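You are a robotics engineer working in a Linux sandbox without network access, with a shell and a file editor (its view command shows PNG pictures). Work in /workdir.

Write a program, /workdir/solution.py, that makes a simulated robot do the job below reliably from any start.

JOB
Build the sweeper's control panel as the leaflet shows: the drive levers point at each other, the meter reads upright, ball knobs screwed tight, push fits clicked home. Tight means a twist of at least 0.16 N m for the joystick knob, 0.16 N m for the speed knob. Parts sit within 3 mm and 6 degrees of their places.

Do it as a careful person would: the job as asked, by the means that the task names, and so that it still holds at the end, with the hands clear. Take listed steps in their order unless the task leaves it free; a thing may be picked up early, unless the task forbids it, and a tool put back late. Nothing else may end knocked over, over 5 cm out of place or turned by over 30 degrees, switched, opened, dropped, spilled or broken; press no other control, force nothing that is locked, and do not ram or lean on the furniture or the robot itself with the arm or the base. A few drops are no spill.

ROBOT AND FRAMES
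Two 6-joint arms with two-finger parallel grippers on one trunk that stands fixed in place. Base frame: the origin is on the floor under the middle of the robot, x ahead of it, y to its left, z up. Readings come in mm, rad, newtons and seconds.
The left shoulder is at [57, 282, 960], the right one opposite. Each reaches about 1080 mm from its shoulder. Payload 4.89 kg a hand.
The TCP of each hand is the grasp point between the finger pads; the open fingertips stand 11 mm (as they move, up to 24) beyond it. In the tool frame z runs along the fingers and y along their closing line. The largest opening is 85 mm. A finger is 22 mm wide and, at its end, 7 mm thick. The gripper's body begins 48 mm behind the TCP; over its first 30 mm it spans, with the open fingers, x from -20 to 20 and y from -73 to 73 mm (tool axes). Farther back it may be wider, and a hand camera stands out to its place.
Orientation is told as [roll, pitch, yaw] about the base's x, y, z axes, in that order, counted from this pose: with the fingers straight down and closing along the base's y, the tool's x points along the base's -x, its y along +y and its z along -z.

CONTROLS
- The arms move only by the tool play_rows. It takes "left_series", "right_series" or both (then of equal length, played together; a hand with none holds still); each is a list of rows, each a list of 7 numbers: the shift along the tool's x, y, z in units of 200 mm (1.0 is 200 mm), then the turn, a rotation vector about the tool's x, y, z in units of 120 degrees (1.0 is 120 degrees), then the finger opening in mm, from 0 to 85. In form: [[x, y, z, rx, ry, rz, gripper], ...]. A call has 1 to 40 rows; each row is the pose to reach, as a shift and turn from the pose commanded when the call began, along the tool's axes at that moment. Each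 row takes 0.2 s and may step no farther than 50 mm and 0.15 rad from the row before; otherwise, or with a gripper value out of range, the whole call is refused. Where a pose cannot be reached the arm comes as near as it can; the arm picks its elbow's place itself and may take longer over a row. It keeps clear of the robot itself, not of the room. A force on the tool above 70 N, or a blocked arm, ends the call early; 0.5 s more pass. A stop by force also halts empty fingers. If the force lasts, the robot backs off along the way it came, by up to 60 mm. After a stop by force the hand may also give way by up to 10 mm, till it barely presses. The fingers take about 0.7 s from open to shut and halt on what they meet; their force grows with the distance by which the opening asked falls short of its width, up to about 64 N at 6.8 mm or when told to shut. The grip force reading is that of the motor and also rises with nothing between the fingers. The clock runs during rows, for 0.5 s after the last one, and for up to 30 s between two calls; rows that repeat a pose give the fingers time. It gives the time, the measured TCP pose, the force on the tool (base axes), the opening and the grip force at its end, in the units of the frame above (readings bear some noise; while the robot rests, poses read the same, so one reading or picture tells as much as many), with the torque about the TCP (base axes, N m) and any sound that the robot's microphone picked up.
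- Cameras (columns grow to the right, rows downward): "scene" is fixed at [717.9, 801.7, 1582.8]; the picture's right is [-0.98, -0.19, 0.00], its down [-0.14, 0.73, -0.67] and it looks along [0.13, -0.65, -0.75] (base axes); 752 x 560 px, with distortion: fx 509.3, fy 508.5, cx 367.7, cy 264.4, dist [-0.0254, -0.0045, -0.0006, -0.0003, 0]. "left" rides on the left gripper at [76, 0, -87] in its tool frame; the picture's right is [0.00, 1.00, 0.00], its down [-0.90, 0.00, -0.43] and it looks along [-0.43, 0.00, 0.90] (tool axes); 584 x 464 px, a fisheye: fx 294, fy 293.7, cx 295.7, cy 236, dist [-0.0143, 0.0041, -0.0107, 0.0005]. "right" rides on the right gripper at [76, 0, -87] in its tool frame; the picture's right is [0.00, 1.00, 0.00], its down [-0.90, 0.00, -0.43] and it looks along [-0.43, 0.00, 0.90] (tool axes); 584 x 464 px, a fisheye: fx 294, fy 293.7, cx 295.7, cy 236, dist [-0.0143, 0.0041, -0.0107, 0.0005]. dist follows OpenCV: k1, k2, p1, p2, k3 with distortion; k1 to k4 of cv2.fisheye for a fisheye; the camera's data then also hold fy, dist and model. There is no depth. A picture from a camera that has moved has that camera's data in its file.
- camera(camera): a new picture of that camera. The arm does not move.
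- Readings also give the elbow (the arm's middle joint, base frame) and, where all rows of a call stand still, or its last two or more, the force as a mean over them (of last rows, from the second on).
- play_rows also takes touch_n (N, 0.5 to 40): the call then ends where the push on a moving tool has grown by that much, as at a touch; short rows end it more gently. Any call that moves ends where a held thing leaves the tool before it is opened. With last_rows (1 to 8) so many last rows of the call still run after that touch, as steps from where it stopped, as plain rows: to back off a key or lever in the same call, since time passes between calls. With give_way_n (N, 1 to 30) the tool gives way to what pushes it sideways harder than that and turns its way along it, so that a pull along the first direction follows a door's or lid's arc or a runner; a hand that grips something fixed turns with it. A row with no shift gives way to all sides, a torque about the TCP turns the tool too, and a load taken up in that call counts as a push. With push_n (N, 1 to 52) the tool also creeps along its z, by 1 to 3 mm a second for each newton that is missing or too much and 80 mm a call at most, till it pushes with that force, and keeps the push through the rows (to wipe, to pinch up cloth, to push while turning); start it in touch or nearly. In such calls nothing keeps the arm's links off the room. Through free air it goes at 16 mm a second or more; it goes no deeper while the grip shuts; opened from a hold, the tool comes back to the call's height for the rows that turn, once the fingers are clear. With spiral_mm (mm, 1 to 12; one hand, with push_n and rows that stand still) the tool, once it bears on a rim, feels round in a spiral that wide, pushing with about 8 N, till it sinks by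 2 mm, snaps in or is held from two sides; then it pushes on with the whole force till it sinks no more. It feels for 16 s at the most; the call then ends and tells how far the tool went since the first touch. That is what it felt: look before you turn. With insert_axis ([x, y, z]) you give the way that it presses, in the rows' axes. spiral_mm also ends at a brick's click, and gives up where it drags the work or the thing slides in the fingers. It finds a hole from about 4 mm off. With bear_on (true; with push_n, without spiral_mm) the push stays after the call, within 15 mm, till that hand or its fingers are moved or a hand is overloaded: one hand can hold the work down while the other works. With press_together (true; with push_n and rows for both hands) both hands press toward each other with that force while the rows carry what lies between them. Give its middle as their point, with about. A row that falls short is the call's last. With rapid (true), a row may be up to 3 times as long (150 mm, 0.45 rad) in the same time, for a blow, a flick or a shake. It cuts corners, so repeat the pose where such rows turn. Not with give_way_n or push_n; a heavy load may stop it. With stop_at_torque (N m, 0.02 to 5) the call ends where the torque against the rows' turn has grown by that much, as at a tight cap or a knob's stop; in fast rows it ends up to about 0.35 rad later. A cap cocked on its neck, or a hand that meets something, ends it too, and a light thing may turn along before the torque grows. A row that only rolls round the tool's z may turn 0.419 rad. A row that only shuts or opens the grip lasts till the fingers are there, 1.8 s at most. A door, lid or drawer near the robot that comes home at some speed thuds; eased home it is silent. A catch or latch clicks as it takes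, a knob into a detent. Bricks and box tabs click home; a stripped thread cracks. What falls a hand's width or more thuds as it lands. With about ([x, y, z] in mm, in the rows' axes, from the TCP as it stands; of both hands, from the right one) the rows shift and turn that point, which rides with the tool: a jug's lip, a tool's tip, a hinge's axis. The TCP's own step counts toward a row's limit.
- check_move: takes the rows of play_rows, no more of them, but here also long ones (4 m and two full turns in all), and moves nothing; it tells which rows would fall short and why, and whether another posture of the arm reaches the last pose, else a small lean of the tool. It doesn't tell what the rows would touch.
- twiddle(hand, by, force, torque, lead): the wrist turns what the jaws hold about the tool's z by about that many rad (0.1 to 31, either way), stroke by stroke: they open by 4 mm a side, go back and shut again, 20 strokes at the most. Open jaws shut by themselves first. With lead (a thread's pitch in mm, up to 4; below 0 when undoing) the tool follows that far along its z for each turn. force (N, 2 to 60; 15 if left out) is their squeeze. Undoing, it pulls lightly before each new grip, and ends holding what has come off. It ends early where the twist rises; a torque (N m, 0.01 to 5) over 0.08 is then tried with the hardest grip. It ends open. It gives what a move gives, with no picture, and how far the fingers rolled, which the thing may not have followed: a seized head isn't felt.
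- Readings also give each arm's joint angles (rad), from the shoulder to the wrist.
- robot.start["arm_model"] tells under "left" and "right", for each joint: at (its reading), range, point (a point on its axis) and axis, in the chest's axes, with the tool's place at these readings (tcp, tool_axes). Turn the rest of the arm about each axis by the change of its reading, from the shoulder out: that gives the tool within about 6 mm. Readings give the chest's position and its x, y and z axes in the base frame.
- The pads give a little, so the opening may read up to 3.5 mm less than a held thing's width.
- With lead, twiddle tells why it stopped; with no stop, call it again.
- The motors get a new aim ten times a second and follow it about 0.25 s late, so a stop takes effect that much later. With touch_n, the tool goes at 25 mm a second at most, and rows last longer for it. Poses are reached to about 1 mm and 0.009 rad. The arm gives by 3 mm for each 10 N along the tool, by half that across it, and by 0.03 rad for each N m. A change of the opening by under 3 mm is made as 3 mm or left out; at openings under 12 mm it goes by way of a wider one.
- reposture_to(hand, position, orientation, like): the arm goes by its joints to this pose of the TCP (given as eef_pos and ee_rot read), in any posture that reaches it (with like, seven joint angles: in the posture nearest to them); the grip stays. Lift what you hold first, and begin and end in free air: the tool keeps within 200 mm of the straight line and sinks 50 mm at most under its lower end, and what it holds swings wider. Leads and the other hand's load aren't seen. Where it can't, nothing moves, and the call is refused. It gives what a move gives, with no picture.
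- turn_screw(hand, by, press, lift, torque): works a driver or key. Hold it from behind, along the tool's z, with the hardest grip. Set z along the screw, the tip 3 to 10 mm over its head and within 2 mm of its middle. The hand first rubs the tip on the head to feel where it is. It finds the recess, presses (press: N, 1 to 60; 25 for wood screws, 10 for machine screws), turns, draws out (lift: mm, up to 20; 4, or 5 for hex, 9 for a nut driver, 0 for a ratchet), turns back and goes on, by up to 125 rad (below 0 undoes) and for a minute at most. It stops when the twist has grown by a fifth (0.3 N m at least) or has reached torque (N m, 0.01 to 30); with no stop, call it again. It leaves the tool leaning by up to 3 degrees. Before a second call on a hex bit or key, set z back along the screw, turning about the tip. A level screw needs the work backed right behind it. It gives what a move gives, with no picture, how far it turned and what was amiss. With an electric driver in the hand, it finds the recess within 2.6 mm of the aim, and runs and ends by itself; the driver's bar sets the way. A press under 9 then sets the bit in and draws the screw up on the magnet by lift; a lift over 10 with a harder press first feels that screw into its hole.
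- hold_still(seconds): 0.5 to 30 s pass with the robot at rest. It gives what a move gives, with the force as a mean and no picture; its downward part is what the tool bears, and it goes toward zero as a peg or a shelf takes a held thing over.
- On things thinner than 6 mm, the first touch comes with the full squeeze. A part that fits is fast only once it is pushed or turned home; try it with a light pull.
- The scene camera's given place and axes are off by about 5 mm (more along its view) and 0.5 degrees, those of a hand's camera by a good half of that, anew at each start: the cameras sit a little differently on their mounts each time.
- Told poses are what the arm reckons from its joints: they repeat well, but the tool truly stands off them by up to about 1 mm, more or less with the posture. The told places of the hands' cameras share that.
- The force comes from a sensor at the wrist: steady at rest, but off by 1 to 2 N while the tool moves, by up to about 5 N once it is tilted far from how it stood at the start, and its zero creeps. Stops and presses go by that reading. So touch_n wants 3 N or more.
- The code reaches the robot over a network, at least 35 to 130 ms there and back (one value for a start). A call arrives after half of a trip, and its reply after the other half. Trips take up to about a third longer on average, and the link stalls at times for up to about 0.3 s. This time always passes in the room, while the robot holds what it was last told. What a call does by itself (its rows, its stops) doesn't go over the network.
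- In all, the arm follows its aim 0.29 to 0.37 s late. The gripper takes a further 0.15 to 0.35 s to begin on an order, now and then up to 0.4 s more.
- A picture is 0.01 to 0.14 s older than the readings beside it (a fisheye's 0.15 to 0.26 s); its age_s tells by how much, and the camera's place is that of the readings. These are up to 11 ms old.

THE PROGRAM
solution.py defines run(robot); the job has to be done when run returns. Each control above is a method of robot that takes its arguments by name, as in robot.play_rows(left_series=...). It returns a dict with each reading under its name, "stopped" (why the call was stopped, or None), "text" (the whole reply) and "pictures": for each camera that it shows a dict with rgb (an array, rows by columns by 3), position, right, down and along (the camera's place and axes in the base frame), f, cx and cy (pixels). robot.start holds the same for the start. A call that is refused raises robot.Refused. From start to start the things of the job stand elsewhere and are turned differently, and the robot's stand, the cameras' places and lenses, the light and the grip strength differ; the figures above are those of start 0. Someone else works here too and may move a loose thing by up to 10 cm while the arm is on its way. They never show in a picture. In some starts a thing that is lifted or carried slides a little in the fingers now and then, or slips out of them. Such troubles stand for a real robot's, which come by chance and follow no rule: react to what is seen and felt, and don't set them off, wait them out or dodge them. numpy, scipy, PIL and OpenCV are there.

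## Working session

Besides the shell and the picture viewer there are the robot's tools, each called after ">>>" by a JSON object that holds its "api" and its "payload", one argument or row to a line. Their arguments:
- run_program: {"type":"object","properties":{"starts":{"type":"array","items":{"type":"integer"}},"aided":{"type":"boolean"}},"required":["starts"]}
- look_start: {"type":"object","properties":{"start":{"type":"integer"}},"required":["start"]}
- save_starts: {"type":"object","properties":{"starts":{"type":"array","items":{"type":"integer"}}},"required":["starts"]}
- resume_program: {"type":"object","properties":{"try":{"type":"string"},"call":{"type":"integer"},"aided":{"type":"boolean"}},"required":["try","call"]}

Start 0 reads:
time: 0.0
left_eef_pos: [663.4, 274.4, 1004.6]
left_ee_rot: [0.0, 0.0, 0.0]
left_ft_force: [0.0, 0.0, 0.0]
left_ft_torque: [0.0, 0.0, 0.0]
left_gripper_width: 85.1
left_grip_force: 0.0
left_joint angles: [0.019, 0.316, 0.0, 1.557, 1.873, 1.571, 0.019]
left_elbow: [192.1, 410.1, 1364.1]
right_eef_pos: [537.0, -161.8, 1079.3]
right_ee_rot: [-0.002, -0.001, -0.002]
right_ft_force: [0.0, 0.0, 0.0]
right_ft_torque: [0.0, 0.0, 0.0]
right_gripper_width: 85.1
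right_grip_force: 0.0
right_joint angles: [0.248, 0.091, 0.0, 1.639, 1.731, 1.573, 0.25]
right_elbow: [95.0, -404.0, 1383.1]
chest position: [0.2, 0.1, 960.0]
chest axes: [[1.0, 0.0, 0.0], [0.0, 1.0, 0.0], [0.0, 0.0, 1.0]]
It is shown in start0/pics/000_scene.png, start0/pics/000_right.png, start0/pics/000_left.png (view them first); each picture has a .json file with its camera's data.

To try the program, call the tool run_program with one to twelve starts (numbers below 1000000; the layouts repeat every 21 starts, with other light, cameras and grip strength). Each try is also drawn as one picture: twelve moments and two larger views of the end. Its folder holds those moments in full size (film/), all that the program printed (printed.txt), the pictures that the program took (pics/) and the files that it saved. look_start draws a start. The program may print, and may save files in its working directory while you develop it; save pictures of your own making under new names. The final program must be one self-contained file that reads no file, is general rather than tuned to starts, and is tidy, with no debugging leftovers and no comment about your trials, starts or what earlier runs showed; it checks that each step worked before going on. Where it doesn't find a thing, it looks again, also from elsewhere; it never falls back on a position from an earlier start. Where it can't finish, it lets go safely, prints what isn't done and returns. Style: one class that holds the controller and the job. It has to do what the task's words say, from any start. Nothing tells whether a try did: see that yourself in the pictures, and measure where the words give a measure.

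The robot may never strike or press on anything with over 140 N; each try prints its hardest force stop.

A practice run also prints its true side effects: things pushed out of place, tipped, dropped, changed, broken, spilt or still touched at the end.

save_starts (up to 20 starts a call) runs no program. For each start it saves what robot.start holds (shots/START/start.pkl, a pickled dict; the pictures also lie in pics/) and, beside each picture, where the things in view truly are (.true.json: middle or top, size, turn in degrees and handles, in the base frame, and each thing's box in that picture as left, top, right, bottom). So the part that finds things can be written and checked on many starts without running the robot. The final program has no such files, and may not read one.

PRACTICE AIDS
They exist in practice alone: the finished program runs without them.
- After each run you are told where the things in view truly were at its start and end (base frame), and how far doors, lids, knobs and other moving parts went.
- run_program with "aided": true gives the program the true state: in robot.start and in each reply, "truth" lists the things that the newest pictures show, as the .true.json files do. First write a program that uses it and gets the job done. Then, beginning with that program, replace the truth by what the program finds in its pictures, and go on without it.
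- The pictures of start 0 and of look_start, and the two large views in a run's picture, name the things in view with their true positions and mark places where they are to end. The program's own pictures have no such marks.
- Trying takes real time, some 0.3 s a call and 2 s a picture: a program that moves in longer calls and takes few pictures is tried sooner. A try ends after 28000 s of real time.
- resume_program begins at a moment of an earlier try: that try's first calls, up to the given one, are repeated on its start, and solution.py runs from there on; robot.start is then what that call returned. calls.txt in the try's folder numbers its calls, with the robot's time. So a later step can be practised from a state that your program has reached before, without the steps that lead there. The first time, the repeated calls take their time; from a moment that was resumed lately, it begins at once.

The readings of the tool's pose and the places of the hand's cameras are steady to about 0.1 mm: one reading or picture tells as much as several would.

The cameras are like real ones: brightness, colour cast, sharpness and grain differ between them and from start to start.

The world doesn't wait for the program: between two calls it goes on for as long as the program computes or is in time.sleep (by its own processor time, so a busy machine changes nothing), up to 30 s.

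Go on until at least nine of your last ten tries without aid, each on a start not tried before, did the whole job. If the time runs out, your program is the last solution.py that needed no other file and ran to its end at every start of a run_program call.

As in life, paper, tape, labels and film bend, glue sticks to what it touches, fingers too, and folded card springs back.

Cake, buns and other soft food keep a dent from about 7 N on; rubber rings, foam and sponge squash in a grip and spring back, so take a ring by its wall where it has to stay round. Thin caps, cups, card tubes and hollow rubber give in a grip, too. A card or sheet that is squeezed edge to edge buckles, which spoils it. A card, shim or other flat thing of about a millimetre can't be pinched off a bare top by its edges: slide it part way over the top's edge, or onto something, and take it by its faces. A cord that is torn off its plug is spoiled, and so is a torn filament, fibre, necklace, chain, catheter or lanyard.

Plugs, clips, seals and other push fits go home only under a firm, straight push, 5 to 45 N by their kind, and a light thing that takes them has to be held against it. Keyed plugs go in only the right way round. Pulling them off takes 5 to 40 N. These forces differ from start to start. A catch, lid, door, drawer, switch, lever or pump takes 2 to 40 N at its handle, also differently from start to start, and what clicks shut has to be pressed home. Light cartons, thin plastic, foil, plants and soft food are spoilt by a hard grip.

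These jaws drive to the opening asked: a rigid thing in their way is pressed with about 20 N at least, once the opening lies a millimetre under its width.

```bash
cd /workdir; ls -laR . | head -50; cat start0/pics/*.json; nproc; free -g; python3 -c "import cv2, scipy, numpy; print(cv2.__version__, scipy.__version__, numpy.__version__)"
```

```text
.:
total 16
drwxr-xr-x  4 agent agent 4096 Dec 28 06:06 .
drwxr-xr-x 22 root  root  4096 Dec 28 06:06 ..
drwxr-xr-x  2 agent agent 4096 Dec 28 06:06 pics
drwxr-xr-x  3 agent agent 4096 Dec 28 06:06 start0

./pics:
total 8
drwxr-xr-x 2 agent agent 4096 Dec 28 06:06 .
drwxr-xr-x 4 agent agent 4096 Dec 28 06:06 ..

./start0:
total 12
drwxr-xr-x 3 agent agent 4096 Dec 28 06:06 .
drwxr-xr-x 4 agent agent 4096 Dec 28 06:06 ..
drwxr-xr-x 2 agent agent 4096 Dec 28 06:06 pics

./start0/pics:
total 1320
drwxr-xr-x 2 agent agent   4096 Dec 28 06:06 .
drwxr-xr-x 3 agent agent   4096 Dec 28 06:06 ..
-rw-r--r-- 1 agent agent    270 Jan  1  1970 000_left.json
-rw-r--r-- 1 agent agent 312928 Jan  1  1970 000_left.png
-rw-r--r-- 1 agent agent    273 Jan  1  1970 000_right.json
-rw-r--r-- 1 agent agent 406862 Jan  1  1970 000_right.png
-rw-r--r-- 1 agent agent    278 Jan  1  1970 000_scene.json
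-rw-r--r-- 1 agent agent 602169 Jan  1  1970 000_scene.png
{"position": [587.1, 273.2, 1091.4], "right": [-0.0015, 1.0, 0.0006], "down": [0.9025, 0.0012, 0.4307], "along": [0.4307, 0.0011, -0.9025], "f": 294.0, "cx": 295.7, "cy": 236.0, "fy": 293.7, "dist": [-0.0143, 0.0041, -0.0107, 0.0005], "model": "fisheye", "age_s": 0.203}{"position": [460.6, -160.5, 1166.3], "right": [0.0014, 1.0, -0.0013], "down": [0.9017, -0.0007, 0.4323], "along": [0.4323, -0.0018, -0.9017], "f": 294.0, "cx": 295.7, "cy": 236.0, "fy": 293.7, "dist": [-0.0143, 0.0041, -0.0107, 0.0005], "model": "fisheye", "age_s": 0.178}{"position": [717.9, 801.7, 1582.8], "right": [-0.9811, -0.1936, 0.0], "down": [-0.1445, 0.7325, -0.6652], "along": [0.1288, -0.6526, -0.7467], "f": 509.3, "cx": 367.7, "cy": 264.4, "fy": 508.5, "dist": [-0.0254, -0.0045, -0.0006, -0.0003, 0], "model": "radial", "age_s": 0.082}2
               total        used        free      shared  buff/cache   available
Mem:               3           0           3           0           0           3
Swap:              0           0           0
4.12.0 1.16.1 2.3.5
```

View /workdir/start0/pics/000_scene.png

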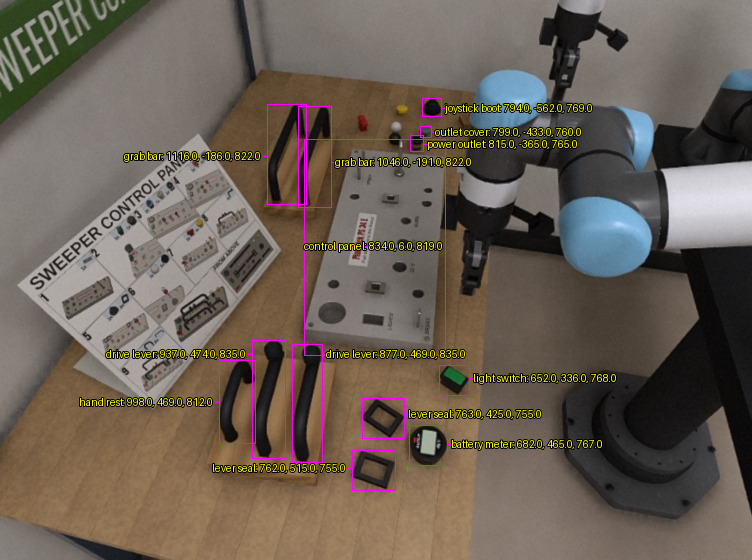

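View /workdir/start0/pics/000_right.png

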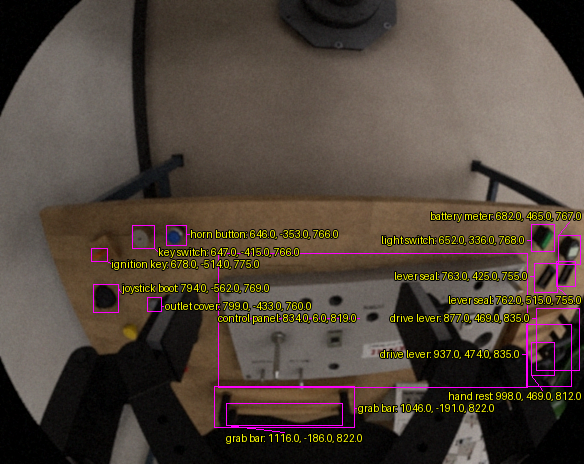

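View /workdir/start0/pics/000_left.png

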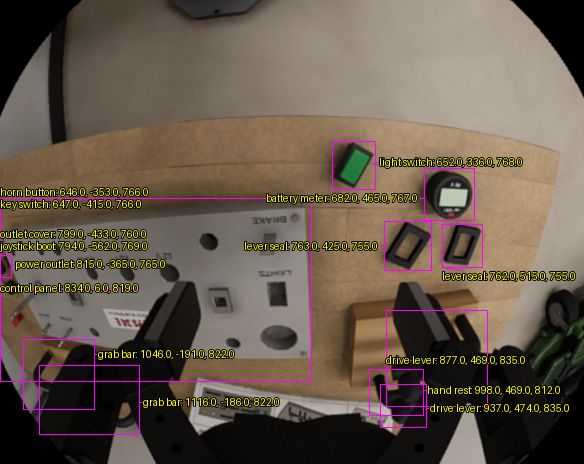

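>>> {"api": "save_starts", "payload": {
  "starts": [0,1,2,3,4,5,6,7,8,9,10,11,12,13,14,15,16,17,18,19]
}}

```text
shots/0: start.pkl, pics/000_scene.true.json, pics/000_right.true.json, pics/000_left.true.json
shots/1: start.pkl, pics/000_scene.true.json, pics/000_right.true.json, pics/000_left.true.json
shots/2: start.pkl, pics/000_scene.true.json, pics/000_right.true.json, pics/000_left.true.json
shots/3: start.pkl, pics/000_scene.true.json, pics/000_right.true.json, pics/000_left.true.json
shots/4: start.pkl, pics/000_scene.true.json, pics/000_right.true.json, pics/000_left.true.json
shots/5: start.pkl, pics/000_scene.true.json, pics/000_right.true.json, pics/000_left.true.json
shots/6: start.pkl, pics/000_scene.true.json, pics/000_right.true.json, pics/000_left.true.json
shots/7: start.pkl, pics/000_scene.true.json, pics/000_right.true.json, pics/000_left.true.json
shots/8: start.pkl, pics/000_scene.true.json, pics/000_right.true.json, pics/000_left.true.json
shots/9: start.pkl, pics/000_scene.true.json, pics/000_right.true.json, pics/000_left.true.json
shots/10: start.pkl, pics/000_scene.true.json, pics/000_right.true.json, pics/000_left.true.json
shots/11: start.pkl, pics/000_scene.true.json, pics/000_right.true.json, pics/000_left.true.json
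shots/12: start.pkl, pics/000_scene.true.json, pics/000_right.true.json, pics/000_left.true.json
shots/13: start.pkl, pics/000_scene.true.json, pics/000_right.true.json, pics/000_left.true.json
shots/14: start.pkl, pics/000_scene.true.json, pics/000_right.true.json, pics/000_left.true.json
shots/15: start.pkl, pics/000_scene.true.json, pics/000_right.true.json, pics/000_left.true.json
shots/16: start.pkl, pics/000_scene.true.json, pics/000_right.true.json, pics/000_left.true.json
shots/17: start.pkl, pics/000_scene.true.json, pics/000_right.true.json, pics/000_left.true.json
shots/18: start.pkl, pics/000_scene.true.json, pics/000_right.true.json, pics/000_left.true.json
shots/19: start.pkl, pics/000_scene.true.json, pics/000_right.true.json, pics/000_left.true.json
```

```bash
cd /workdir; ls shots/0 shots/0/pics; cat shots/0/pics/000_scene.true.json; echo; python3 -c "
import pickle
d=pickle.load(open('shots/0/start.pkl','rb'))
for k,v in d.items():
    if k!='pictures': print(k, v)
"
```

```text
shots/0:
pics
start.pkl

shots/0/pics:
000_left.json
000_left.png
000_left.true.json
000_right.json
000_right.png
000_right.true.json
000_scene.json
000_scene.png
000_scene.true.json
{"time_s": 0.0, "things": [{"name": "control panel", "centre": [834.0, 6.0, 819.0], "size": [570.0, 240.0, 138.0], "yaw": -87.0, "tilt": 0, "foot_top_z": [750.0, 888.0], "box": [304, 139, 445, 355]}, {"name": "drive lever", "centre": [877.0, 469.0, 835.0], "size": [144.0, 29.0, 162.0], "yaw": -85.0, "tilt": 2, "foot_top_z": [752.0, 919.0], "box": [292, 344, 322, 462]}, {"name": "lever seal", "centre": [762.0, 515.0, 755.0], "size": [42.0, 58.0, 11.0], "yaw": -98.0, "tilt": 0, "foot_top_z": [750.0, 761.0], "box": [352, 450, 395, 490]}, {"name": "drive lever", "centre": [937.0, 474.0, 835.0], "size":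 [144.0, 29.0, 162.0], "yaw": -85.0, "tilt": 2, "foot_top_z": [752.0, 919.0], "box": [252, 340, 285, 458]}, {"name": "lever seal", "centre": [763.0, 425.0, 755.0], "size": [42.0, 58.0, 11.0], "yaw": -114.0, "tilt": 0, "foot_top_z": [750.0, 761.0], "box": [362, 398, 404, 438]}, {"name": "joystick boot", "centre": [794.0, -562.0, 769.0], "size": [54.0, 54.0, 38.0], "yaw": -81.0, "tilt": 0, "foot_top_z": [750.0, 788.0], "box": [422, 98, 441, 116]}, {"name": "grab bar", "centre": [1116.0, -186.0, 822.0], "size": [299.0, 22.0, 132.0], "yaw": -86.0, "tilt": 0, "foot_top_z": [756.0, 888.0], "box": [267, 104, 306, 204]}, {"name": "grab bar", "centre": [1046.0, -191.0, 822.0], "size": [299.0, 22.0, 132.0], "yaw": -86.0, "tilt": 0, "foot_top_z": [756.0, 888.0], "box": [298, 106, 331, 207]}, {"name": "hand rest", "centre": [998.0, 469.0, 812.0], "size": [130.0, 19.0, 113.0], "yaw": -85.0, "tilt": 0, "foot_top_z": [756.0, 869.0], "box": [219, 360, 255, 443]}, {"name": "battery meter", "centre": [682.0, 465.0, 767.0], "size": [59.0, 59.0, 34.0], "yaw": -88.0, "tilt": 0, "foot_top_z": [750.0, 784.0], "box": [409, 425, 447, 465]}, {"name": "light switch", "centre": [652.0, 336.0, 768.0], "size": [27.0, 45.0, 36.0], "yaw": -116.0, "tilt": 0, "foot_top_z": [750.0, 786.0], "box": [439, 365, 469, 395]}, {"name": "horn button", "centre": [646.0, -353.0, 766.0], "size": [29.0, 29.0, 33.0], "yaw": -73.0, "tilt": 0, "foot_top_z": [750.0, 783.0]}, {"name": "key switch", "centre": [647.0, -415.0, 766.0], "size": [32.0, 32.0, 32.0], "yaw": -86.0, "tilt": 0, "foot_top_z": [750.0, 782.0]}, {"name": "ignition key", "centre": [678.0, -514.0, 775.0], "size": [24.0, 8.0, 42.0], "yaw": -70.0, "tilt": 4, "foot_top_z": [754.0, 796.0]}, {"name": "power outlet", "centre": [815.0, -365.0, 765.0], "size": [35.0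, 35.0, 31.0], "yaw": -91.0, "tilt": 0, "foot_top_z": [750.0, 781.0], "box": [410, 135, 423, 151]}, {"name": "outlet cover", "centre": [799.0, -433.0, 760.0], "size": [31.0, 31.0, 20.0], "yaw": -66.0, "tilt": 0, "foot_top_z": [750.0, 770.0], "box": [420, 126, 431, 137]}]}
stopped None
text time: 0.0
left_eef_pos: [663.4, 274.4, 1004.6]
left_ee_rot: [0.0, 0.0, 0.0]
left_ft_force: [0.0, 0.0, 0.0]
left_ft_torque: [0.0, 0.0, 0.0]
left_gripper_width: 85.1
left_grip_force: 0.0
left_joint angles: [0.019, 0.316, 0.0, 1.557, 1.873, 1.571, 0.019]
left_elbow: [192.1, 410.1, 1364.1]
right_eef_pos: [537.0, -161.8, 1079.3]
right_ee_rot: [-0.002, -0.001, -0.002]
right_ft_force: [0.0, 0.0, 0.0]
right_ft_torque: [0.0, 0.0, 0.0]
right_gripper_width: 85.1
right_grip_force: 0.0
right_joint angles: [0.248, 0.091, 0.0, 1.639, 1.731, 1.573, 0.25]
right_elbow: [95.0, -404.0, 1383.1]
chest position: [0.2, 0.1, 960.0]
chest axes: [[1.0, 0.0, 0.0], [0.0, 1.0, 0.0], [0.0, 0.0, 1.0]]
time 0.0
left_eef_pos [663.4, 274.4, 1004.6]
left_ee_rot [0.0, 0.0, 0.0]
left_ft_force [0.0, 0.0, 0.0]
left_ft_torque [0.0, 0.0, 0.0]
left_gripper_width 85.1
left_grip_force 0.0
left_joint angles [0.019, 0.316, 0.0, 1.557, 1.873, 1.571, 0.019]
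left_elbow [192.1, 410.1, 1364.1]
right_eef_pos [537.0, -161.8, 1079.3]
right_ee_rot [-0.002, -0.001, -0.002]
right_ft_force [0.0, 0.0, 0.0]
right_ft_torque [0.0, 0.0, 0.0]
right_gripper_width 85.1
right_grip_force 0.0
right_joint angles [0.248, 0.091, 0.0, 1.639, 1.731, 1.573, 0.25]
right_elbow [95.0, -404.0, 1383.1]
chest position [0.2, 0.1, 960.0]
chest axes [[1.0, 0.0, 0.0], [0.0, 1.0, 0.0], [0.0, 0.0, 1.0]]
arm_model {'left': {'at': [0.01937, 0.31643, 0.0, 1.55753, 1.87326, 1.57115, 0.01972], 'range': [[-2.96706, 2.96706], [-1.65806, 1.95477], [0.0, 0.0], [0.03491, 2.86234], [-1.15192, 4.76475], [-2.96706, 2.96706], [-3.05433, 3.05433]], 'point': [[60.0, 420.0, 0.0], [57.3, 282.0, 0.0], [57.3, 282.0, 0.0], [192.1, 410.4, 403.9], [566.1, 403.2, 286.9], [563.7, 276.2, 286.9], [663.6, 274.3, 186.8]], 'axis': [[0.0, 0.0, -1.0], [0.0194, 0.9998, 0.0], [0.0, 0.0, 0.0], [0.0194, 0.9998, 0.0], [-0.0194, -0.9998, 0.0], [0.9998, -0.0194, -0.0006], [0.0006, -0.0003, 1.0]], 'slides': [False, False, False, False, False, False, False], 'tcp': [663.5, 274.4, 44.8], 'tool_axes': [[-1.0, -0.0004, 0.0006], [-0.0004, 1.0, 0.0003], [-0.0006, 0.0003, -1.0]]}, 'right': {'at': [0.24749, 0.09041, 0.0, 1.63921, 1.73084, 1.57219, 0.24976], 'range': [[-2.96706, 2.96706], [-1.65806, 1.95477], [0.0, 0.0], [0.03491, 2.86234], [-1.15192, 4.76475], [-2.96706, 2.96706], [-3.05433, 3.05433]], 'point': [[60.0, -420.0, 0.0], [26.2, -286.2, 0.0], [26.2, -286.2, 0.0], [95.5, -403.8, 423.3], [470.8, -309.0, 361.2], [439.7, -185.9, 361.2], [536.8, -161.5, 261.3]], 'axis': [[0.0, 0.0, 1.0], [-0.2449, 0.9695, 0.0], [0.0, 0.0, 0.0], [-0.2449, 0.9695, 0.0], [0.2449, -0.9695, 0.0], [-0.9695, -0.2449, -0.0011], [0.0014, -0.0011, -1.0]], 'slides': [False, False, False, False, False, False, False], 'tcp': [536.9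, -161.7, 119.3], 'tool_axes': [[-1.0, 0.0023, -0.0014], [0.0023, 1.0, -0.0011], [0.0014, -0.0011, -1.0]]}}
```

>>> {"api": "save_starts", "payload": {
  "starts": [20]
}}

```text
shots/20: start.pkl, pics/000_scene.true.json, pics/000_right.true.json, pics/000_left.true.json
```

```bash
cd /workdir; python3 -c "
import json,glob
for s in range(21):
    th={}
    for c in ['scene','left','right']:
        d=json.load(open(f'shots/{s}/pics/000_{c}.true.json'))
        for t in d['things']:
            th[(t['name'],tuple(t['centre']))]=t
    print('--',s)
    if s<4:
      for k,t in th.items(): print('  ',t['name'],t['centre'],t['size'],t['yaw'],t['tilt'],t['foot_top_z'], {a:b for a,b in t.items() if a not in ('name','centre','size','yaw','tilt','foot_top_z','box')})
    else:
      for k,t in th.items():
         if t['name']=='control panel': print(len(th),t['centre'],t['size'],t['yaw'])
"
python3 -c "
from PIL import Image
W=Image.new('RGB',(752*3,560*2))
for i in range(6): W.paste(Image.open(f'/workdir/shots/{i}/pics/000_scene.png'),(752*(i%3),560*(i//3)))
W.save('/tmp/m.png')"
```

```text
-- 0
   control panel [834.0, 6.0, 819.0] [570.0, 240.0, 138.0] -87.0 0 [750.0, 888.0] {}
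   drive lever [877.0, 469.0, 835.0] [144.0, 29.0, 162.0] -85.0 2 [752.0, 919.0] {}
   lever seal [762.0, 515.0, 755.0] [42.0, 58.0, 11.0] -98.0 0 [750.0, 761.0] {}
   drive lever [937.0, 474.0, 835.0] [144.0, 29.0, 162.0] -85.0 2 [752.0, 919.0] {}
   lever seal [763.0, 425.0, 755.0] [42.0, 58.0, 11.0] -114.0 0 [750.0, 761.0] {}
   joystick boot [794.0, -562.0, 769.0] [54.0, 54.0, 38.0] -81.0 0 [750.0, 788.0] {}
   grab bar [1116.0, -186.0, 822.0] [299.0, 22.0, 132.0] -86.0 0 [756.0, 888.0] {}
   grab bar [1046.0, -191.0, 822.0] [299.0, 22.0, 132.0] -86.0 0 [756.0, 888.0] {}
   hand rest [998.0, 469.0, 812.0] [130.0, 19.0, 113.0] -85.0 0 [756.0, 869.0] {}
   battery meter [682.0, 465.0, 767.0] [59.0, 59.0, 34.0] -88.0 0 [750.0, 784.0] {}
   light switch [652.0, 336.0, 768.0] [27.0, 45.0, 36.0] -116.0 0 [750.0, 786.0] {}
   horn button [646.0, -353.0, 766.0] [29.0, 29.0, 33.0] -73.0 0 [750.0, 783.0] {}
   key switch [647.0, -415.0, 766.0] [32.0, 32.0, 32.0] -86.0 0 [750.0, 782.0] {}
   ignition key [678.0, -514.0, 775.0] [24.0, 8.0, 42.0] -70.0 4 [754.0, 796.0] {}
   power outlet [815.0, -365.0, 765.0] [35.0, 35.0, 31.0] -91.0 0 [750.0, 781.0] {}
   outlet cover [799.0, -433.0, 760.0] [31.0, 31.0, 20.0] -66.0 0 [750.0, 770.0] {}
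-- 1
   control panel [820.0, 31.0, 819.0] [570.0, 240.0, 138.0] -89.0 0 [750.0, 888.0] {}
   drive lever [878.0, 460.0, 835.0] [144.0, 29.0, 162.0] -96.0 2 [752.0, 919.0] {}
   lever seal [786.0, 481.0, 755.0] [42.0, 58.0, 11.0] -71.0 0 [750.0, 761.0] {}
   drive lever [937.0, 454.0, 835.0] [144.0, 29.0, 162.0] -96.0 2 [752.0, 919.0] {}
   lever seal [790.0, 379.0, 755.0] [42.0, 58.0, 11.0] -118.0 0 [750.0, 761.0] {}
   joystick boot [814.0, -551.0, 769.0] [54.0, 54.0, 38.0] -108.0 0 [750.0, 788.0] {}
   grab bar [1127.0, -213.0, 822.0] [299.0, 22.0, 132.0] -93.0 0 [756.0, 888.0] {}
   grab bar [1057.0, -209.0, 822.0] [299.0, 22.0, 132.0] -93.0 0 [756.0, 888.0] {}
   hand rest [996.0, 437.0, 812.0] [130.0, 19.0, 113.0] -96.0 0 [756.0, 869.0] {}
   battery meter [662.0, 461.0, 767.0] [59.0, 59.0, 34.0] -66.0 0 [750.0, 784.0] {}
   light switch [697.0, 390.0, 768.0] [27.0, 45.0, 36.0] -89.0 0 [750.0, 786.0] {}
   horn button [670.0, -339.0, 766.0] [29.0, 29.0, 33.0] -101.0 0 [750.0, 783.0] {}
   key switch [660.0, -412.0, 766.0] [32.0, 32.0, 32.0] -106.0 0 [750.0, 782.0] {}
   ignition key [722.0, -544.0, 775.0] [24.0, 8.0, 42.0] -94.0 4 [754.0, 796.0] {}
   power outlet [797.0, -304.0, 765.0] [35.0, 35.0, 31.0] -81.0 0 [750.0, 781.0] {}
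   outlet cover [736.0, -447.0, 760.0] [31.0, 31.0, 20.0] -87.0 0 [750.0, 770.0] {}
-- 2
   control panel [856.0, 31.0, 819.0] [570.0, 240.0, 138.0] -89.0 0 [750.0, 888.0] {}
   drive lever [930.0, 466.0, 835.0] [144.0, 29.0, 162.0] -89.0 2 [752.0, 919.0] {}
   lever seal [793.0, 514.0, 755.0] [42.0, 58.0, 11.0] -80.0 0 [750.0, 761.0] {}
   drive lever [990.0, 467.0, 835.0] [144.0, 29.0, 162.0] -89.0 2 [752.0, 919.0] {}
   lever seal [719.0, 391.0, 755.0] [42.0, 58.0, 11.0] -115.0 0 [750.0, 761.0] {}
   joystick boot [797.0, -527.0, 769.0] [54.0, 54.0, 38.0] -77.0 0 [750.0, 788.0] {}
   grab bar [1110.0, -246.0, 822.0] [299.0, 22.0, 132.0] -92.0 0 [756.0, 888.0] {}
   grab bar [1040.0, -244.0, 822.0] [299.0, 22.0, 132.0] -92.0 0 [756.0, 888.0] {}
   hand rest [1050.0, 457.0, 812.0] [130.0, 19.0, 113.0] -89.0 0 [756.0, 869.0] {}
   battery meter [700.0, 513.0, 767.0] [59.0, 59.0, 34.0] -67.0 0 [750.0, 784.0] {}
   light switch [651.0, 302.0, 768.0] [27.0, 45.0, 36.0] -109.0 0 [750.0, 786.0] {}
   horn button [730.0, -362.0, 766.0] [29.0, 29.0, 33.0] -58.0 0 [750.0, 783.0] {}
   key switch [642.0, -387.0, 766.0] [32.0, 32.0, 32.0] -84.0 0 [750.0, 782.0] {}
   ignition key [662.0, -552.0, 775.0] [24.0, 8.0, 42.0] -92.0 4 [754.0, 796.0] {}
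   power outlet [680.0, -272.0, 765.0] [35.0, 35.0, 31.0] -66.0 0 [750.0, 781.0] {}
   outlet cover [808.0, -405.0, 760.0] [31.0, 31.0, 20.0] -126.0 0 [750.0, 770.0] {}
-- 3
   control panel [808.0, 22.0, 819.0] [570.0, 240.0, 138.0] -85.0 0 [750.0, 888.0] {}
   drive lever [892.0, 499.0, 835.0] [144.0, 29.0, 162.0] -88.0 2 [752.0, 919.0] {}
   lever seal [811.0, 526.0, 755.0] [42.0, 58.0, 11.0] -102.0 0 [750.0, 761.0] {}
   drive lever [952.0, 500.0, 835.0] [144.0, 29.0, 162.0] -88.0 2 [752.0, 919.0] {}
   lever seal [797.0, 375.0, 755.0] [42.0, 58.0, 11.0] -81.0 0 [750.0, 761.0] {}
   joystick boot [796.0, -531.0, 769.0] [54.0, 54.0, 38.0] -59.0 0 [750.0, 788.0] {}
   grab bar [1065.0, -219.0, 822.0] [299.0, 22.0, 132.0] -89.0 0 [756.0, 888.0] {}
   grab bar [995.0, -220.0, 822.0] [299.0, 22.0, 132.0] -89.0 0 [756.0, 888.0] {}
   hand rest [1012.0, 492.0, 812.0] [130.0, 19.0, 113.0] -88.0 0 [756.0, 869.0] {}
   battery meter [669.0, 497.0, 767.0] [59.0, 59.0, 34.0] -46.0 0 [750.0, 784.0] {}
   light switch [697.0, 416.0, 768.0] [27.0, 45.0, 36.0] -113.0 0 [750.0, 786.0] {}
   horn button [723.0, -328.0, 766.0] [29.0, 29.0, 33.0] -113.0 0 [750.0, 783.0] {}
   key switch [718.0, -459.0, 766.0] [32.0, 32.0, 32.0] -114.0 0 [750.0, 782.0] {}
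   ignition key [707.0, -535.0, 775.0] [24.0, 8.0, 42.0] -108.0 4 [754.0, 796.0] {}
   power outlet [777.0, -326.0, 765.0] [35.0, 35.0, 31.0] -94.0 0 [750.0, 781.0] {}
   outlet cover [887.0, -473.0, 760.0] [31.0, 31.0, 20.0] -125.0 0 [750.0, 770.0] {}
-- 4
16 [794.0, 19.0, 819.0] [570.0, 240.0, 138.0] -83.0
-- 5
16 [811.0, 25.0, 819.0] [570.0, 240.0, 138.0] -89.0
-- 6
16 [802.0, 24.0, 819.0] [570.0, 240.0, 138.0] -85.0
-- 7
16 [805.0, 6.0, 819.0] [570.0, 240.0, 138.0] -82.0
-- 8
16 [848.0, 13.0, 819.0] [570.0, 240.0, 138.0] -87.0
-- 9
16 [824.0, -15.0, 819.0] [570.0, 240.0, 138.0] -87.0
-- 10
16 [850.0, 28.0, 819.0] [570.0, 240.0, 138.0] -89.0
-- 11
16 [794.0, -24.0, 819.0] [570.0, 240.0, 138.0] -79.0
-- 12
16 [826.0, 5.0, 819.0] [570.0, 240.0, 138.0] -94.0
-- 13
16 [796.0, 18.0, 819.0] [570.0, 240.0, 138.0] -92.0
-- 14
16 [813.0, -4.0, 819.0] [570.0, 240.0, 138.0] -90.0
-- 15
16 [852.0, 15.0, 819.0] [570.0, 240.0, 138.0] -90.0
-- 16
16 [791.0, 2.0, 819.0] [570.0, 240.0, 138.0] -91.0
-- 17
16 [811.0, 7.0, 819.0] [570.0, 240.0, 138.0] -88.0
-- 18
16 [830.0, 32.0, 819.0] [570.0, 240.0, 138.0] -89.0
-- 19
16 [840.0, 22.0, 819.0] [570.0, 240.0, 138.0] -89.0
-- 20
16 [792.0, -30.0, 819.0] [570.0, 240.0, 138.0] -94.0
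```

View /tmp/m.png

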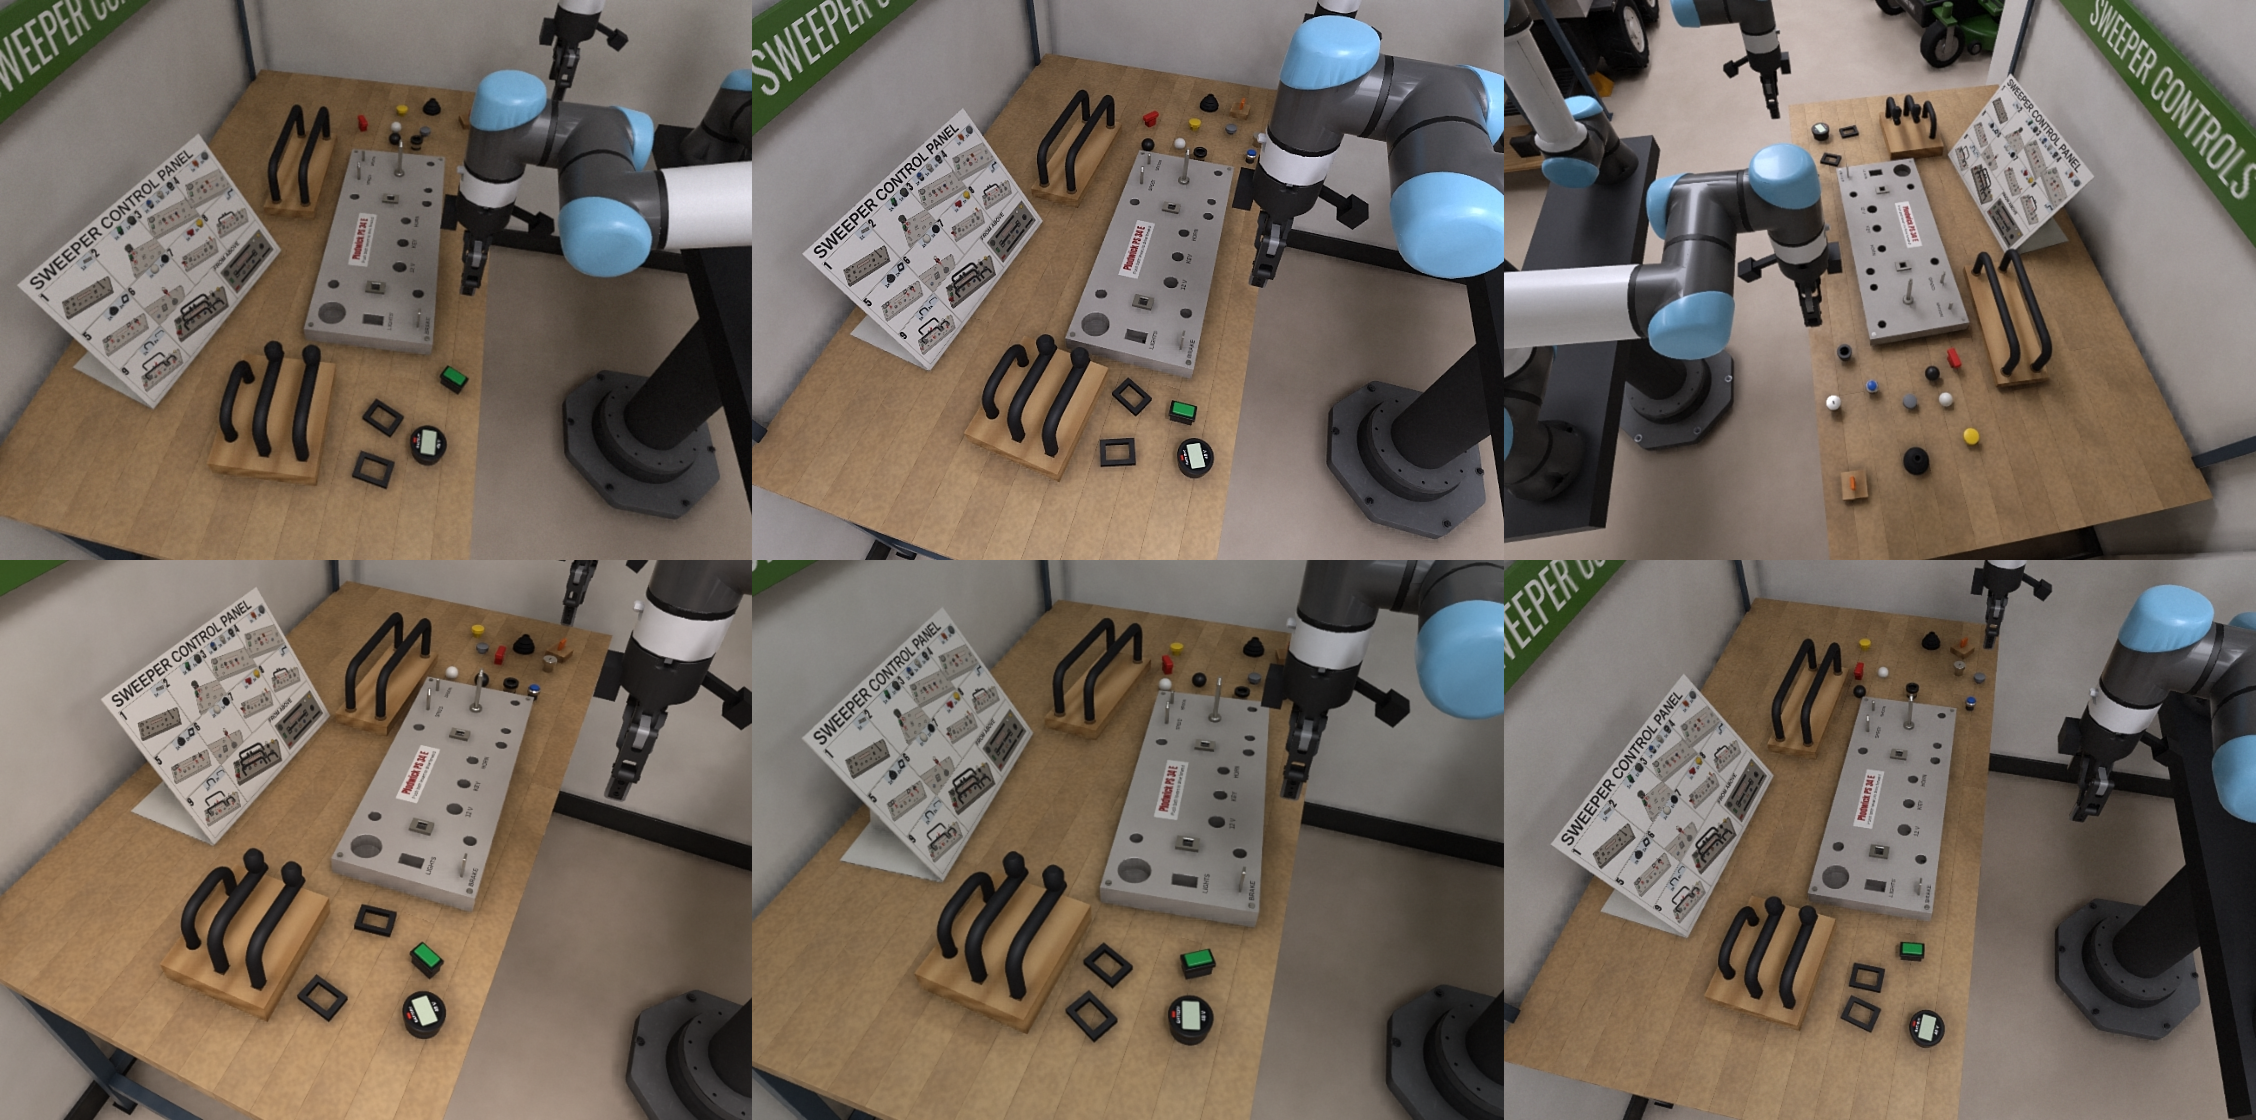

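```bash
mkdir -p /workdir/dev; cd /workdir; cat > dev/base0.py <<'EOF'
import numpy as np, cv2, pickle, time, os, sys
from scipy.spatial.transform import Rotation as Rot
R0 = np.diag([-1.0, 1.0, -1.0])
def rpy(r=0,p=0,y=0):
    return Rot.from_euler('xyz',[r,p,y],degrees=True).as_matrix()@R0
class B:
    def __init__(s, robot):
        s.r=robot; s.last=robot.start; s.cmd={}; s.grip={}
        for h in ('left','right'):
            s.cmd[h]=s.pose(h); s.grip[h]=min(85,s.last[h+'_gripper_width'])
        s.n=0
    def pose(s,h):
        return np.array(s.last[h+'_eef_pos'],float), Rot.from_euler('xyz',s.last[h+'_ee_rot']).as_matrix()@R0
    def move(s,h,p=None,R=None,g=None,step=40,astep=0.14,hold=0,**kw):
        p0,Ra=s.cmd[h]
        p=p0 if p is None else np.array(p,float); R=Ra if R is None else R
        g=s.grip[h] if g is None else g
        d=Ra.T@(p-p0); rv=Rot.from_matrix(Ra.T@R).as_rotvec()
        n=max(1,int(np.ceil(max(np.linalg.norm(d)/step,np.linalg.norm(rv)/astep))))
        rows=[[*(d*k/n/200),*(rv*k/n/np.radians(120)),g] for k in range(1,n+1)]
        rows+= [rows[-1]]*hold
        rows=[[float(x) for x in r] for r in rows]
        s.last=s.r.play_rows(**{h+'_series':rows},**kw)
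        s.grip[h]=g
        s.cmd[h]=(p,R)
        if s.last['stopped']:
            print('stopped',s.last['stopped']); s.cmd[h]=s.pose(h)
        e=s.pose(h)
        print(h,'to',np.round(p,1),'err',np.round(e[0]-p,1),np.round(np.degrees(Rot.from_matrix(e[1]@R.T).as_rotvec()),2),'F',s.last[h+'_ft_force'])
        return s.last
    def shot(s,c,name=None):
        r=s.r.camera(camera=c); pic=r['pictures'][c]
        s.n+=1
        name=name or f'{s.n:03d}_{c}'
        pickle.dump(dict(pic=pic,truth=r.get('truth'),read={k:v for k,v in r.items() if k not in('pictures','truth')}),open(name+'.pkl','wb'))
        return pic
EOF
cat dev/base0.py > solution.py; cat >> solution.py <<'EOF'
def run(robot):
    print(os.getcwd(), os.listdir('.'), os.path.exists('/workdir/dev/base0.py'))
    print([a for a in dir(robot) if not a.startswith('_')])
    b=B(robot)
    t=time.time()
    r=b.move('left',[800,200,1100],rpy(0,-20,0))
    print(time.time()-t, r.keys(), r['pictures'].keys()); print(r['text'])
    b.shot('left')
    b.move('left',[950,150,1080],rpy(0,-25,0))
    b.shot('left')
    b.move('left',[1020,150,1080],rpy(0,-25,0))
    b.shot('left')
    b.shot('scene')
EOF
python3 -c "
from PIL import Image
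im=Image.open('/workdir/shots/3/pics/000_scene.png').crop((90,20,340,290)).resize((1250,1350),Image.LANCZOS).save('/tmp/m.png')"
```

```text
(no output)
```

>>> {"api": "run_program", "payload": {
  "starts": [0],
  "aided": true
}}

```text
start 0: the program ran to its end; ended at 4 s after 7 calls; force stops 0; side effects: none; picture: runs/003_start0/film.png
truly, at the start (base frame, mm): control panel middle [834.0, 6.0, 819.0], turned -87.0 degrees; drive lever middle [877.0, 469.0, 835.0], turned -85.0 degrees; lever seal middle [762.0, 515.0, 755.0], turned -98.0 degrees; drive lever middle [937.0, 474.0, 835.0], turned -85.0 degrees; lever seal middle [763.0, 425.0, 755.0], turned -114.0 degrees; joystick boot middle [794.0, -562.0, 769.0], turned -81.0 degrees; grab bar middle [1116.0, -186.0, 822.0], turned -86.0 degrees; grab bar middle [1046.0, -191.0, 822.0], turned -86.0 degrees; hand rest middle [998.0, 469.0, 812.0], turned -85.0 degrees; battery meter middle [682.0, 465.0, 767.0], turned -88.0 degrees; light switch middle [652.0, 336.0, 768.0], turned -116.0 degrees; horn button middle [646.0, -353.0, 766.0], turned -73.0 degrees; key switch middle [647.0, -415.0, 766.0], turned -86.0 degrees; ignition key middle [678.0, -514.0, 775.0], turned -70.0 degrees; power outlet middle [815.0, -365.0, 765.0], turned -91.0 degrees; outlet cover middle [799.0, -433.0, 760.0], turned -66.0 degrees
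truly, at the end (base frame, mm): control panel middle [834.0, 6.0, 819.0], turned -87.0 degrees; drive lever middle [877.0, 469.0, 835.0], turned -85.0 degrees; lever seal middle [762.0, 515.0, 755.0], turned -98.0 degrees; drive lever middle [937.0, 474.0, 835.0], turned -85.0 degrees; lever seal middle [763.0, 425.0, 755.0], turned -114.0 degrees; joystick boot middle [794.0, -562.0, 769.0], turned -81.0 degrees; grab bar middle [1116.0, -186.0, 822.0], turned -86.0 degrees; grab bar middle [1046.0, -191.0, 822.0], turned -86.0 degrees; hand rest middle [998.0, 469.0, 812.0], turned -85.0 degrees; battery meter middle [682.0, 465.0, 767.0], turned -88.0 degrees; light switch middle [652.0, 336.0, 768.0], turned -116.0 degrees; horn button middle [646.0, -353.0, 766.0], turned -73.0 degrees; key switch middle [647.0, -415.0, 766.0], turned -86.0 degrees; ignition key middle [678.0, -514.0, 775.0], turned -70.0 degrees; outlet cover middle [799.0, -433.0, 760.0], turned -66.0 degrees; broom knob middle [878.0, -521.0, 762.0], turned -114.0 degrees
/workdir/runs/003_start0 ['.link', 'solution.py', 'printed.txt', 'pics'] True
['Refused', 'start']
left to [ 800.  200. 1100.] err [ 0.2 -0.2  0.1] [0.11 0.18 0.15] F [-0.2, -1.4, -1.3]
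3.1499855518341064 dict_keys(['stopped', 'text', 'time', 'left_eef_pos', 'left_ee_rot', 'left_ft_force', 'left_ft_torque', 'left_gripper_width', 'left_grip_force', 'left_joint angles', 'left_elbow', 'right_eef_pos', 'right_ee_rot', 'right_ft_force', 'right_ft_torque', 'right_gripper_width', 'right_grip_force', 'right_joint angles', 'right_elbow', "left joints allow a turn about the tool's z of", 'chest position', 'chest axes', 'truth', 'pictures']) dict_keys([])
time: 1.7
left_eef_pos: [800.2, 199.8, 1100.1]
left_ee_rot: [0.002, -0.346, 0.002]
left_ft_force: [-0.2, -1.4, -1.3]
left_ft_torque: [0.19, -0.07, 0.08]
left_gripper_width: 85.1
left_grip_force: 0.2
left_joint angles: [0.129, 0.482, 0.0, 1.197, 2.023, 1.618, 0.122]
left_elbow: [255.1, 387.9, 1337.0]
right_eef_pos: [537.0, -161.9, 1079.3]
right_ee_rot: [-0.002, -0.001, -0.002]
right_ft_force: [0.2, -0.4, -0.2]
right_ft_torque: [0.07, 0.01, 0.0]
right_gripper_width: 85.1
right_grip_force: 0.0
right_joint angles: [0.248, 0.091, 0.0, 1.639, 1.731, 1.573, 0.25]
right_elbow: [95.0, -404.0, 1383.1]
left joints allow a turn about the tool's z of: [3.142, -2.793]
chest position: [0.2, 0.1, 960.0]
chest axes: [[1.0, -0.0001, 0.0], [0.0001, 1.0, 0.0], [0.0, 0.0, 1.0]]
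left to [ 950.  150. 1080.] err [-0.3 -0.4  0.8] [0.1  0.31 0.28] F [-0.1, -2.5, -0.9]
left to [1020.  150. 1080.] err [-36.9   0.9  -1.4] [ 0.16 -0.38  0.19] F [0.5, -3.2, -1.5]
```

```bash
cd /workdir/runs/003_start0; ls -R . | head -50; cat calls.txt; python3 -c "
from PIL import Image
import pickle
ims=[Image.fromarray(pickle.load(open(f'00{i}_left.pkl','rb'))['pic']['rgb']).rotate(180) for i in (1,2,3)]
W=Image.new('RGB',(584*3,464))
for i,m in enumerate(ims): W.paste(m,(584*i,0))
W.save('/tmp/m.png')
print(pickle.load(open(f'003_left.pkl','rb'))['truth'])"
```

```text
.:
001_left.pkl
002_left.pkl
003_left.pkl
004_scene.pkl
calls.txt
film
film.png
pics
printed.txt
solution.py

./film:
00_0s.png
01_0s.png
02_0s.png
03_4s.png
04_4s.png
05_4s.png
06_4s.png
07_4s.png
08_4s.png
09_4s.png
10_4s.png
11_4s.png

./pics:
000_left.json
000_left.png
000_right.json
000_right.png
000_scene.json
000_scene.png
002_left.json
002_left.png
004_left.json
004_left.png
006_left.json
006_left.png
007_scene.json
007_scene.png
1 1.7 s play_rows
2 1.7 s camera
3 3.2 s play_rows
4 3.2 s camera
5 4.4 s play_rows
6 4.4 s camera
7 4.5 s camera
[{'name': 'control panel', 'centre': [834.0, 6.0, 819.0], 'size': [570.0, 240.0, 138.0], 'yaw': -87.0, 'tilt': 0, 'foot_top_z': [750.0, 888.0]}, {'name': 'drive lever', 'centre': [877.0, 469.0, 835.0], 'size': [144.0, 29.0, 162.0], 'yaw': -85.0, 'tilt': 2, 'foot_top_z': [752.0, 919.0]}, {'name': 'lever seal', 'centre': [762.0, 515.0, 755.0], 'size': [42.0, 58.0, 11.0], 'yaw': -98.0, 'tilt': 0, 'foot_top_z': [750.0, 761.0]}, {'name': 'drive lever', 'centre': [937.0, 474.0, 835.0], 'size': [144.0, 29.0, 162.0], 'yaw': -85.0, 'tilt': 2, 'foot_top_z': [752.0, 919.0]}, {'name': 'lever seal', 'centre': [763.0, 425.0, 755.0], 'size': [42.0, 58.0, 11.0], 'yaw':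 -114.0, 'tilt': 0, 'foot_top_z': [750.0, 761.0]}, {'name': 'joystick boot', 'centre': [794.0, -562.0, 769.0], 'size': [54.0, 54.0, 38.0], 'yaw': -81.0, 'tilt': 0, 'foot_top_z': [750.0, 788.0]}, {'name': 'grab bar', 'centre': [1116.0, -186.0, 822.0], 'size': [299.0, 22.0, 132.0], 'yaw': -86.0, 'tilt': 0, 'foot_top_z': [756.0, 888.0]}, {'name': 'grab bar', 'centre': [1046.0, -191.0, 822.0], 'size': [299.0, 22.0, 132.0], 'yaw': -86.0, 'tilt': 0, 'foot_top_z': [756.0, 888.0]}, {'name': 'hand rest', 'centre': [998.0, 469.0, 812.0], 'size': [130.0, 19.0, 113.0], 'yaw': -85.0, 'tilt': 0, 'foot_top_z': [756.0, 869.0]}, {'name': 'battery meter', 'centre': [682.0, 465.0, 767.0], 'size': [59.0, 59.0, 34.0], 'yaw': -88.0, 'tilt': 0, 'foot_top_z': [750.0, 784.0]}, {'name': 'light switch', 'centre': [652.0, 336.0, 768.0], 'size': [27.0, 45.0, 36.0], 'yaw': -116.0, 'tilt': 0, 'foot_top_z': [750.0, 786.0]}, {'name': 'horn button', 'centre': [646.0, -353.0, 766.0], 'size': [29.0, 29.0, 33.0], 'yaw': -73.0, 'tilt': 0, 'foot_top_z': [750.0, 783.0]}, {'name': 'key switch', 'centre': [647.0, -415.0, 766.0], 'size': [32.0, 32.0, 32.0], 'yaw': -86.0, 'tilt': 0, 'foot_top_z': [750.0, 782.0]}, {'name': 'ignition key', 'centre': [678.0, -514.0, 775.0], 'size': [24.0, 8.0, 42.0], 'yaw': -70.0, 'tilt': 4, 'foot_top_z': [754.0, 796.0]}, {'name': 'power outlet', 'centre': [815.0, -365.0, 765.0], 'size': [35.0, 35.0, 31.0], 'yaw': -91.0, 'tilt': 0, 'foot_top_z': [750.0, 781.0]}, {'name': 'outlet cover', 'centre': [799.0, -433.0, 760.0], 'size': [31.0, 31.0, 20.0], 'yaw': -66.0, 'tilt': 0, 'foot_top_z': [750.0, 770.0]}]
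```

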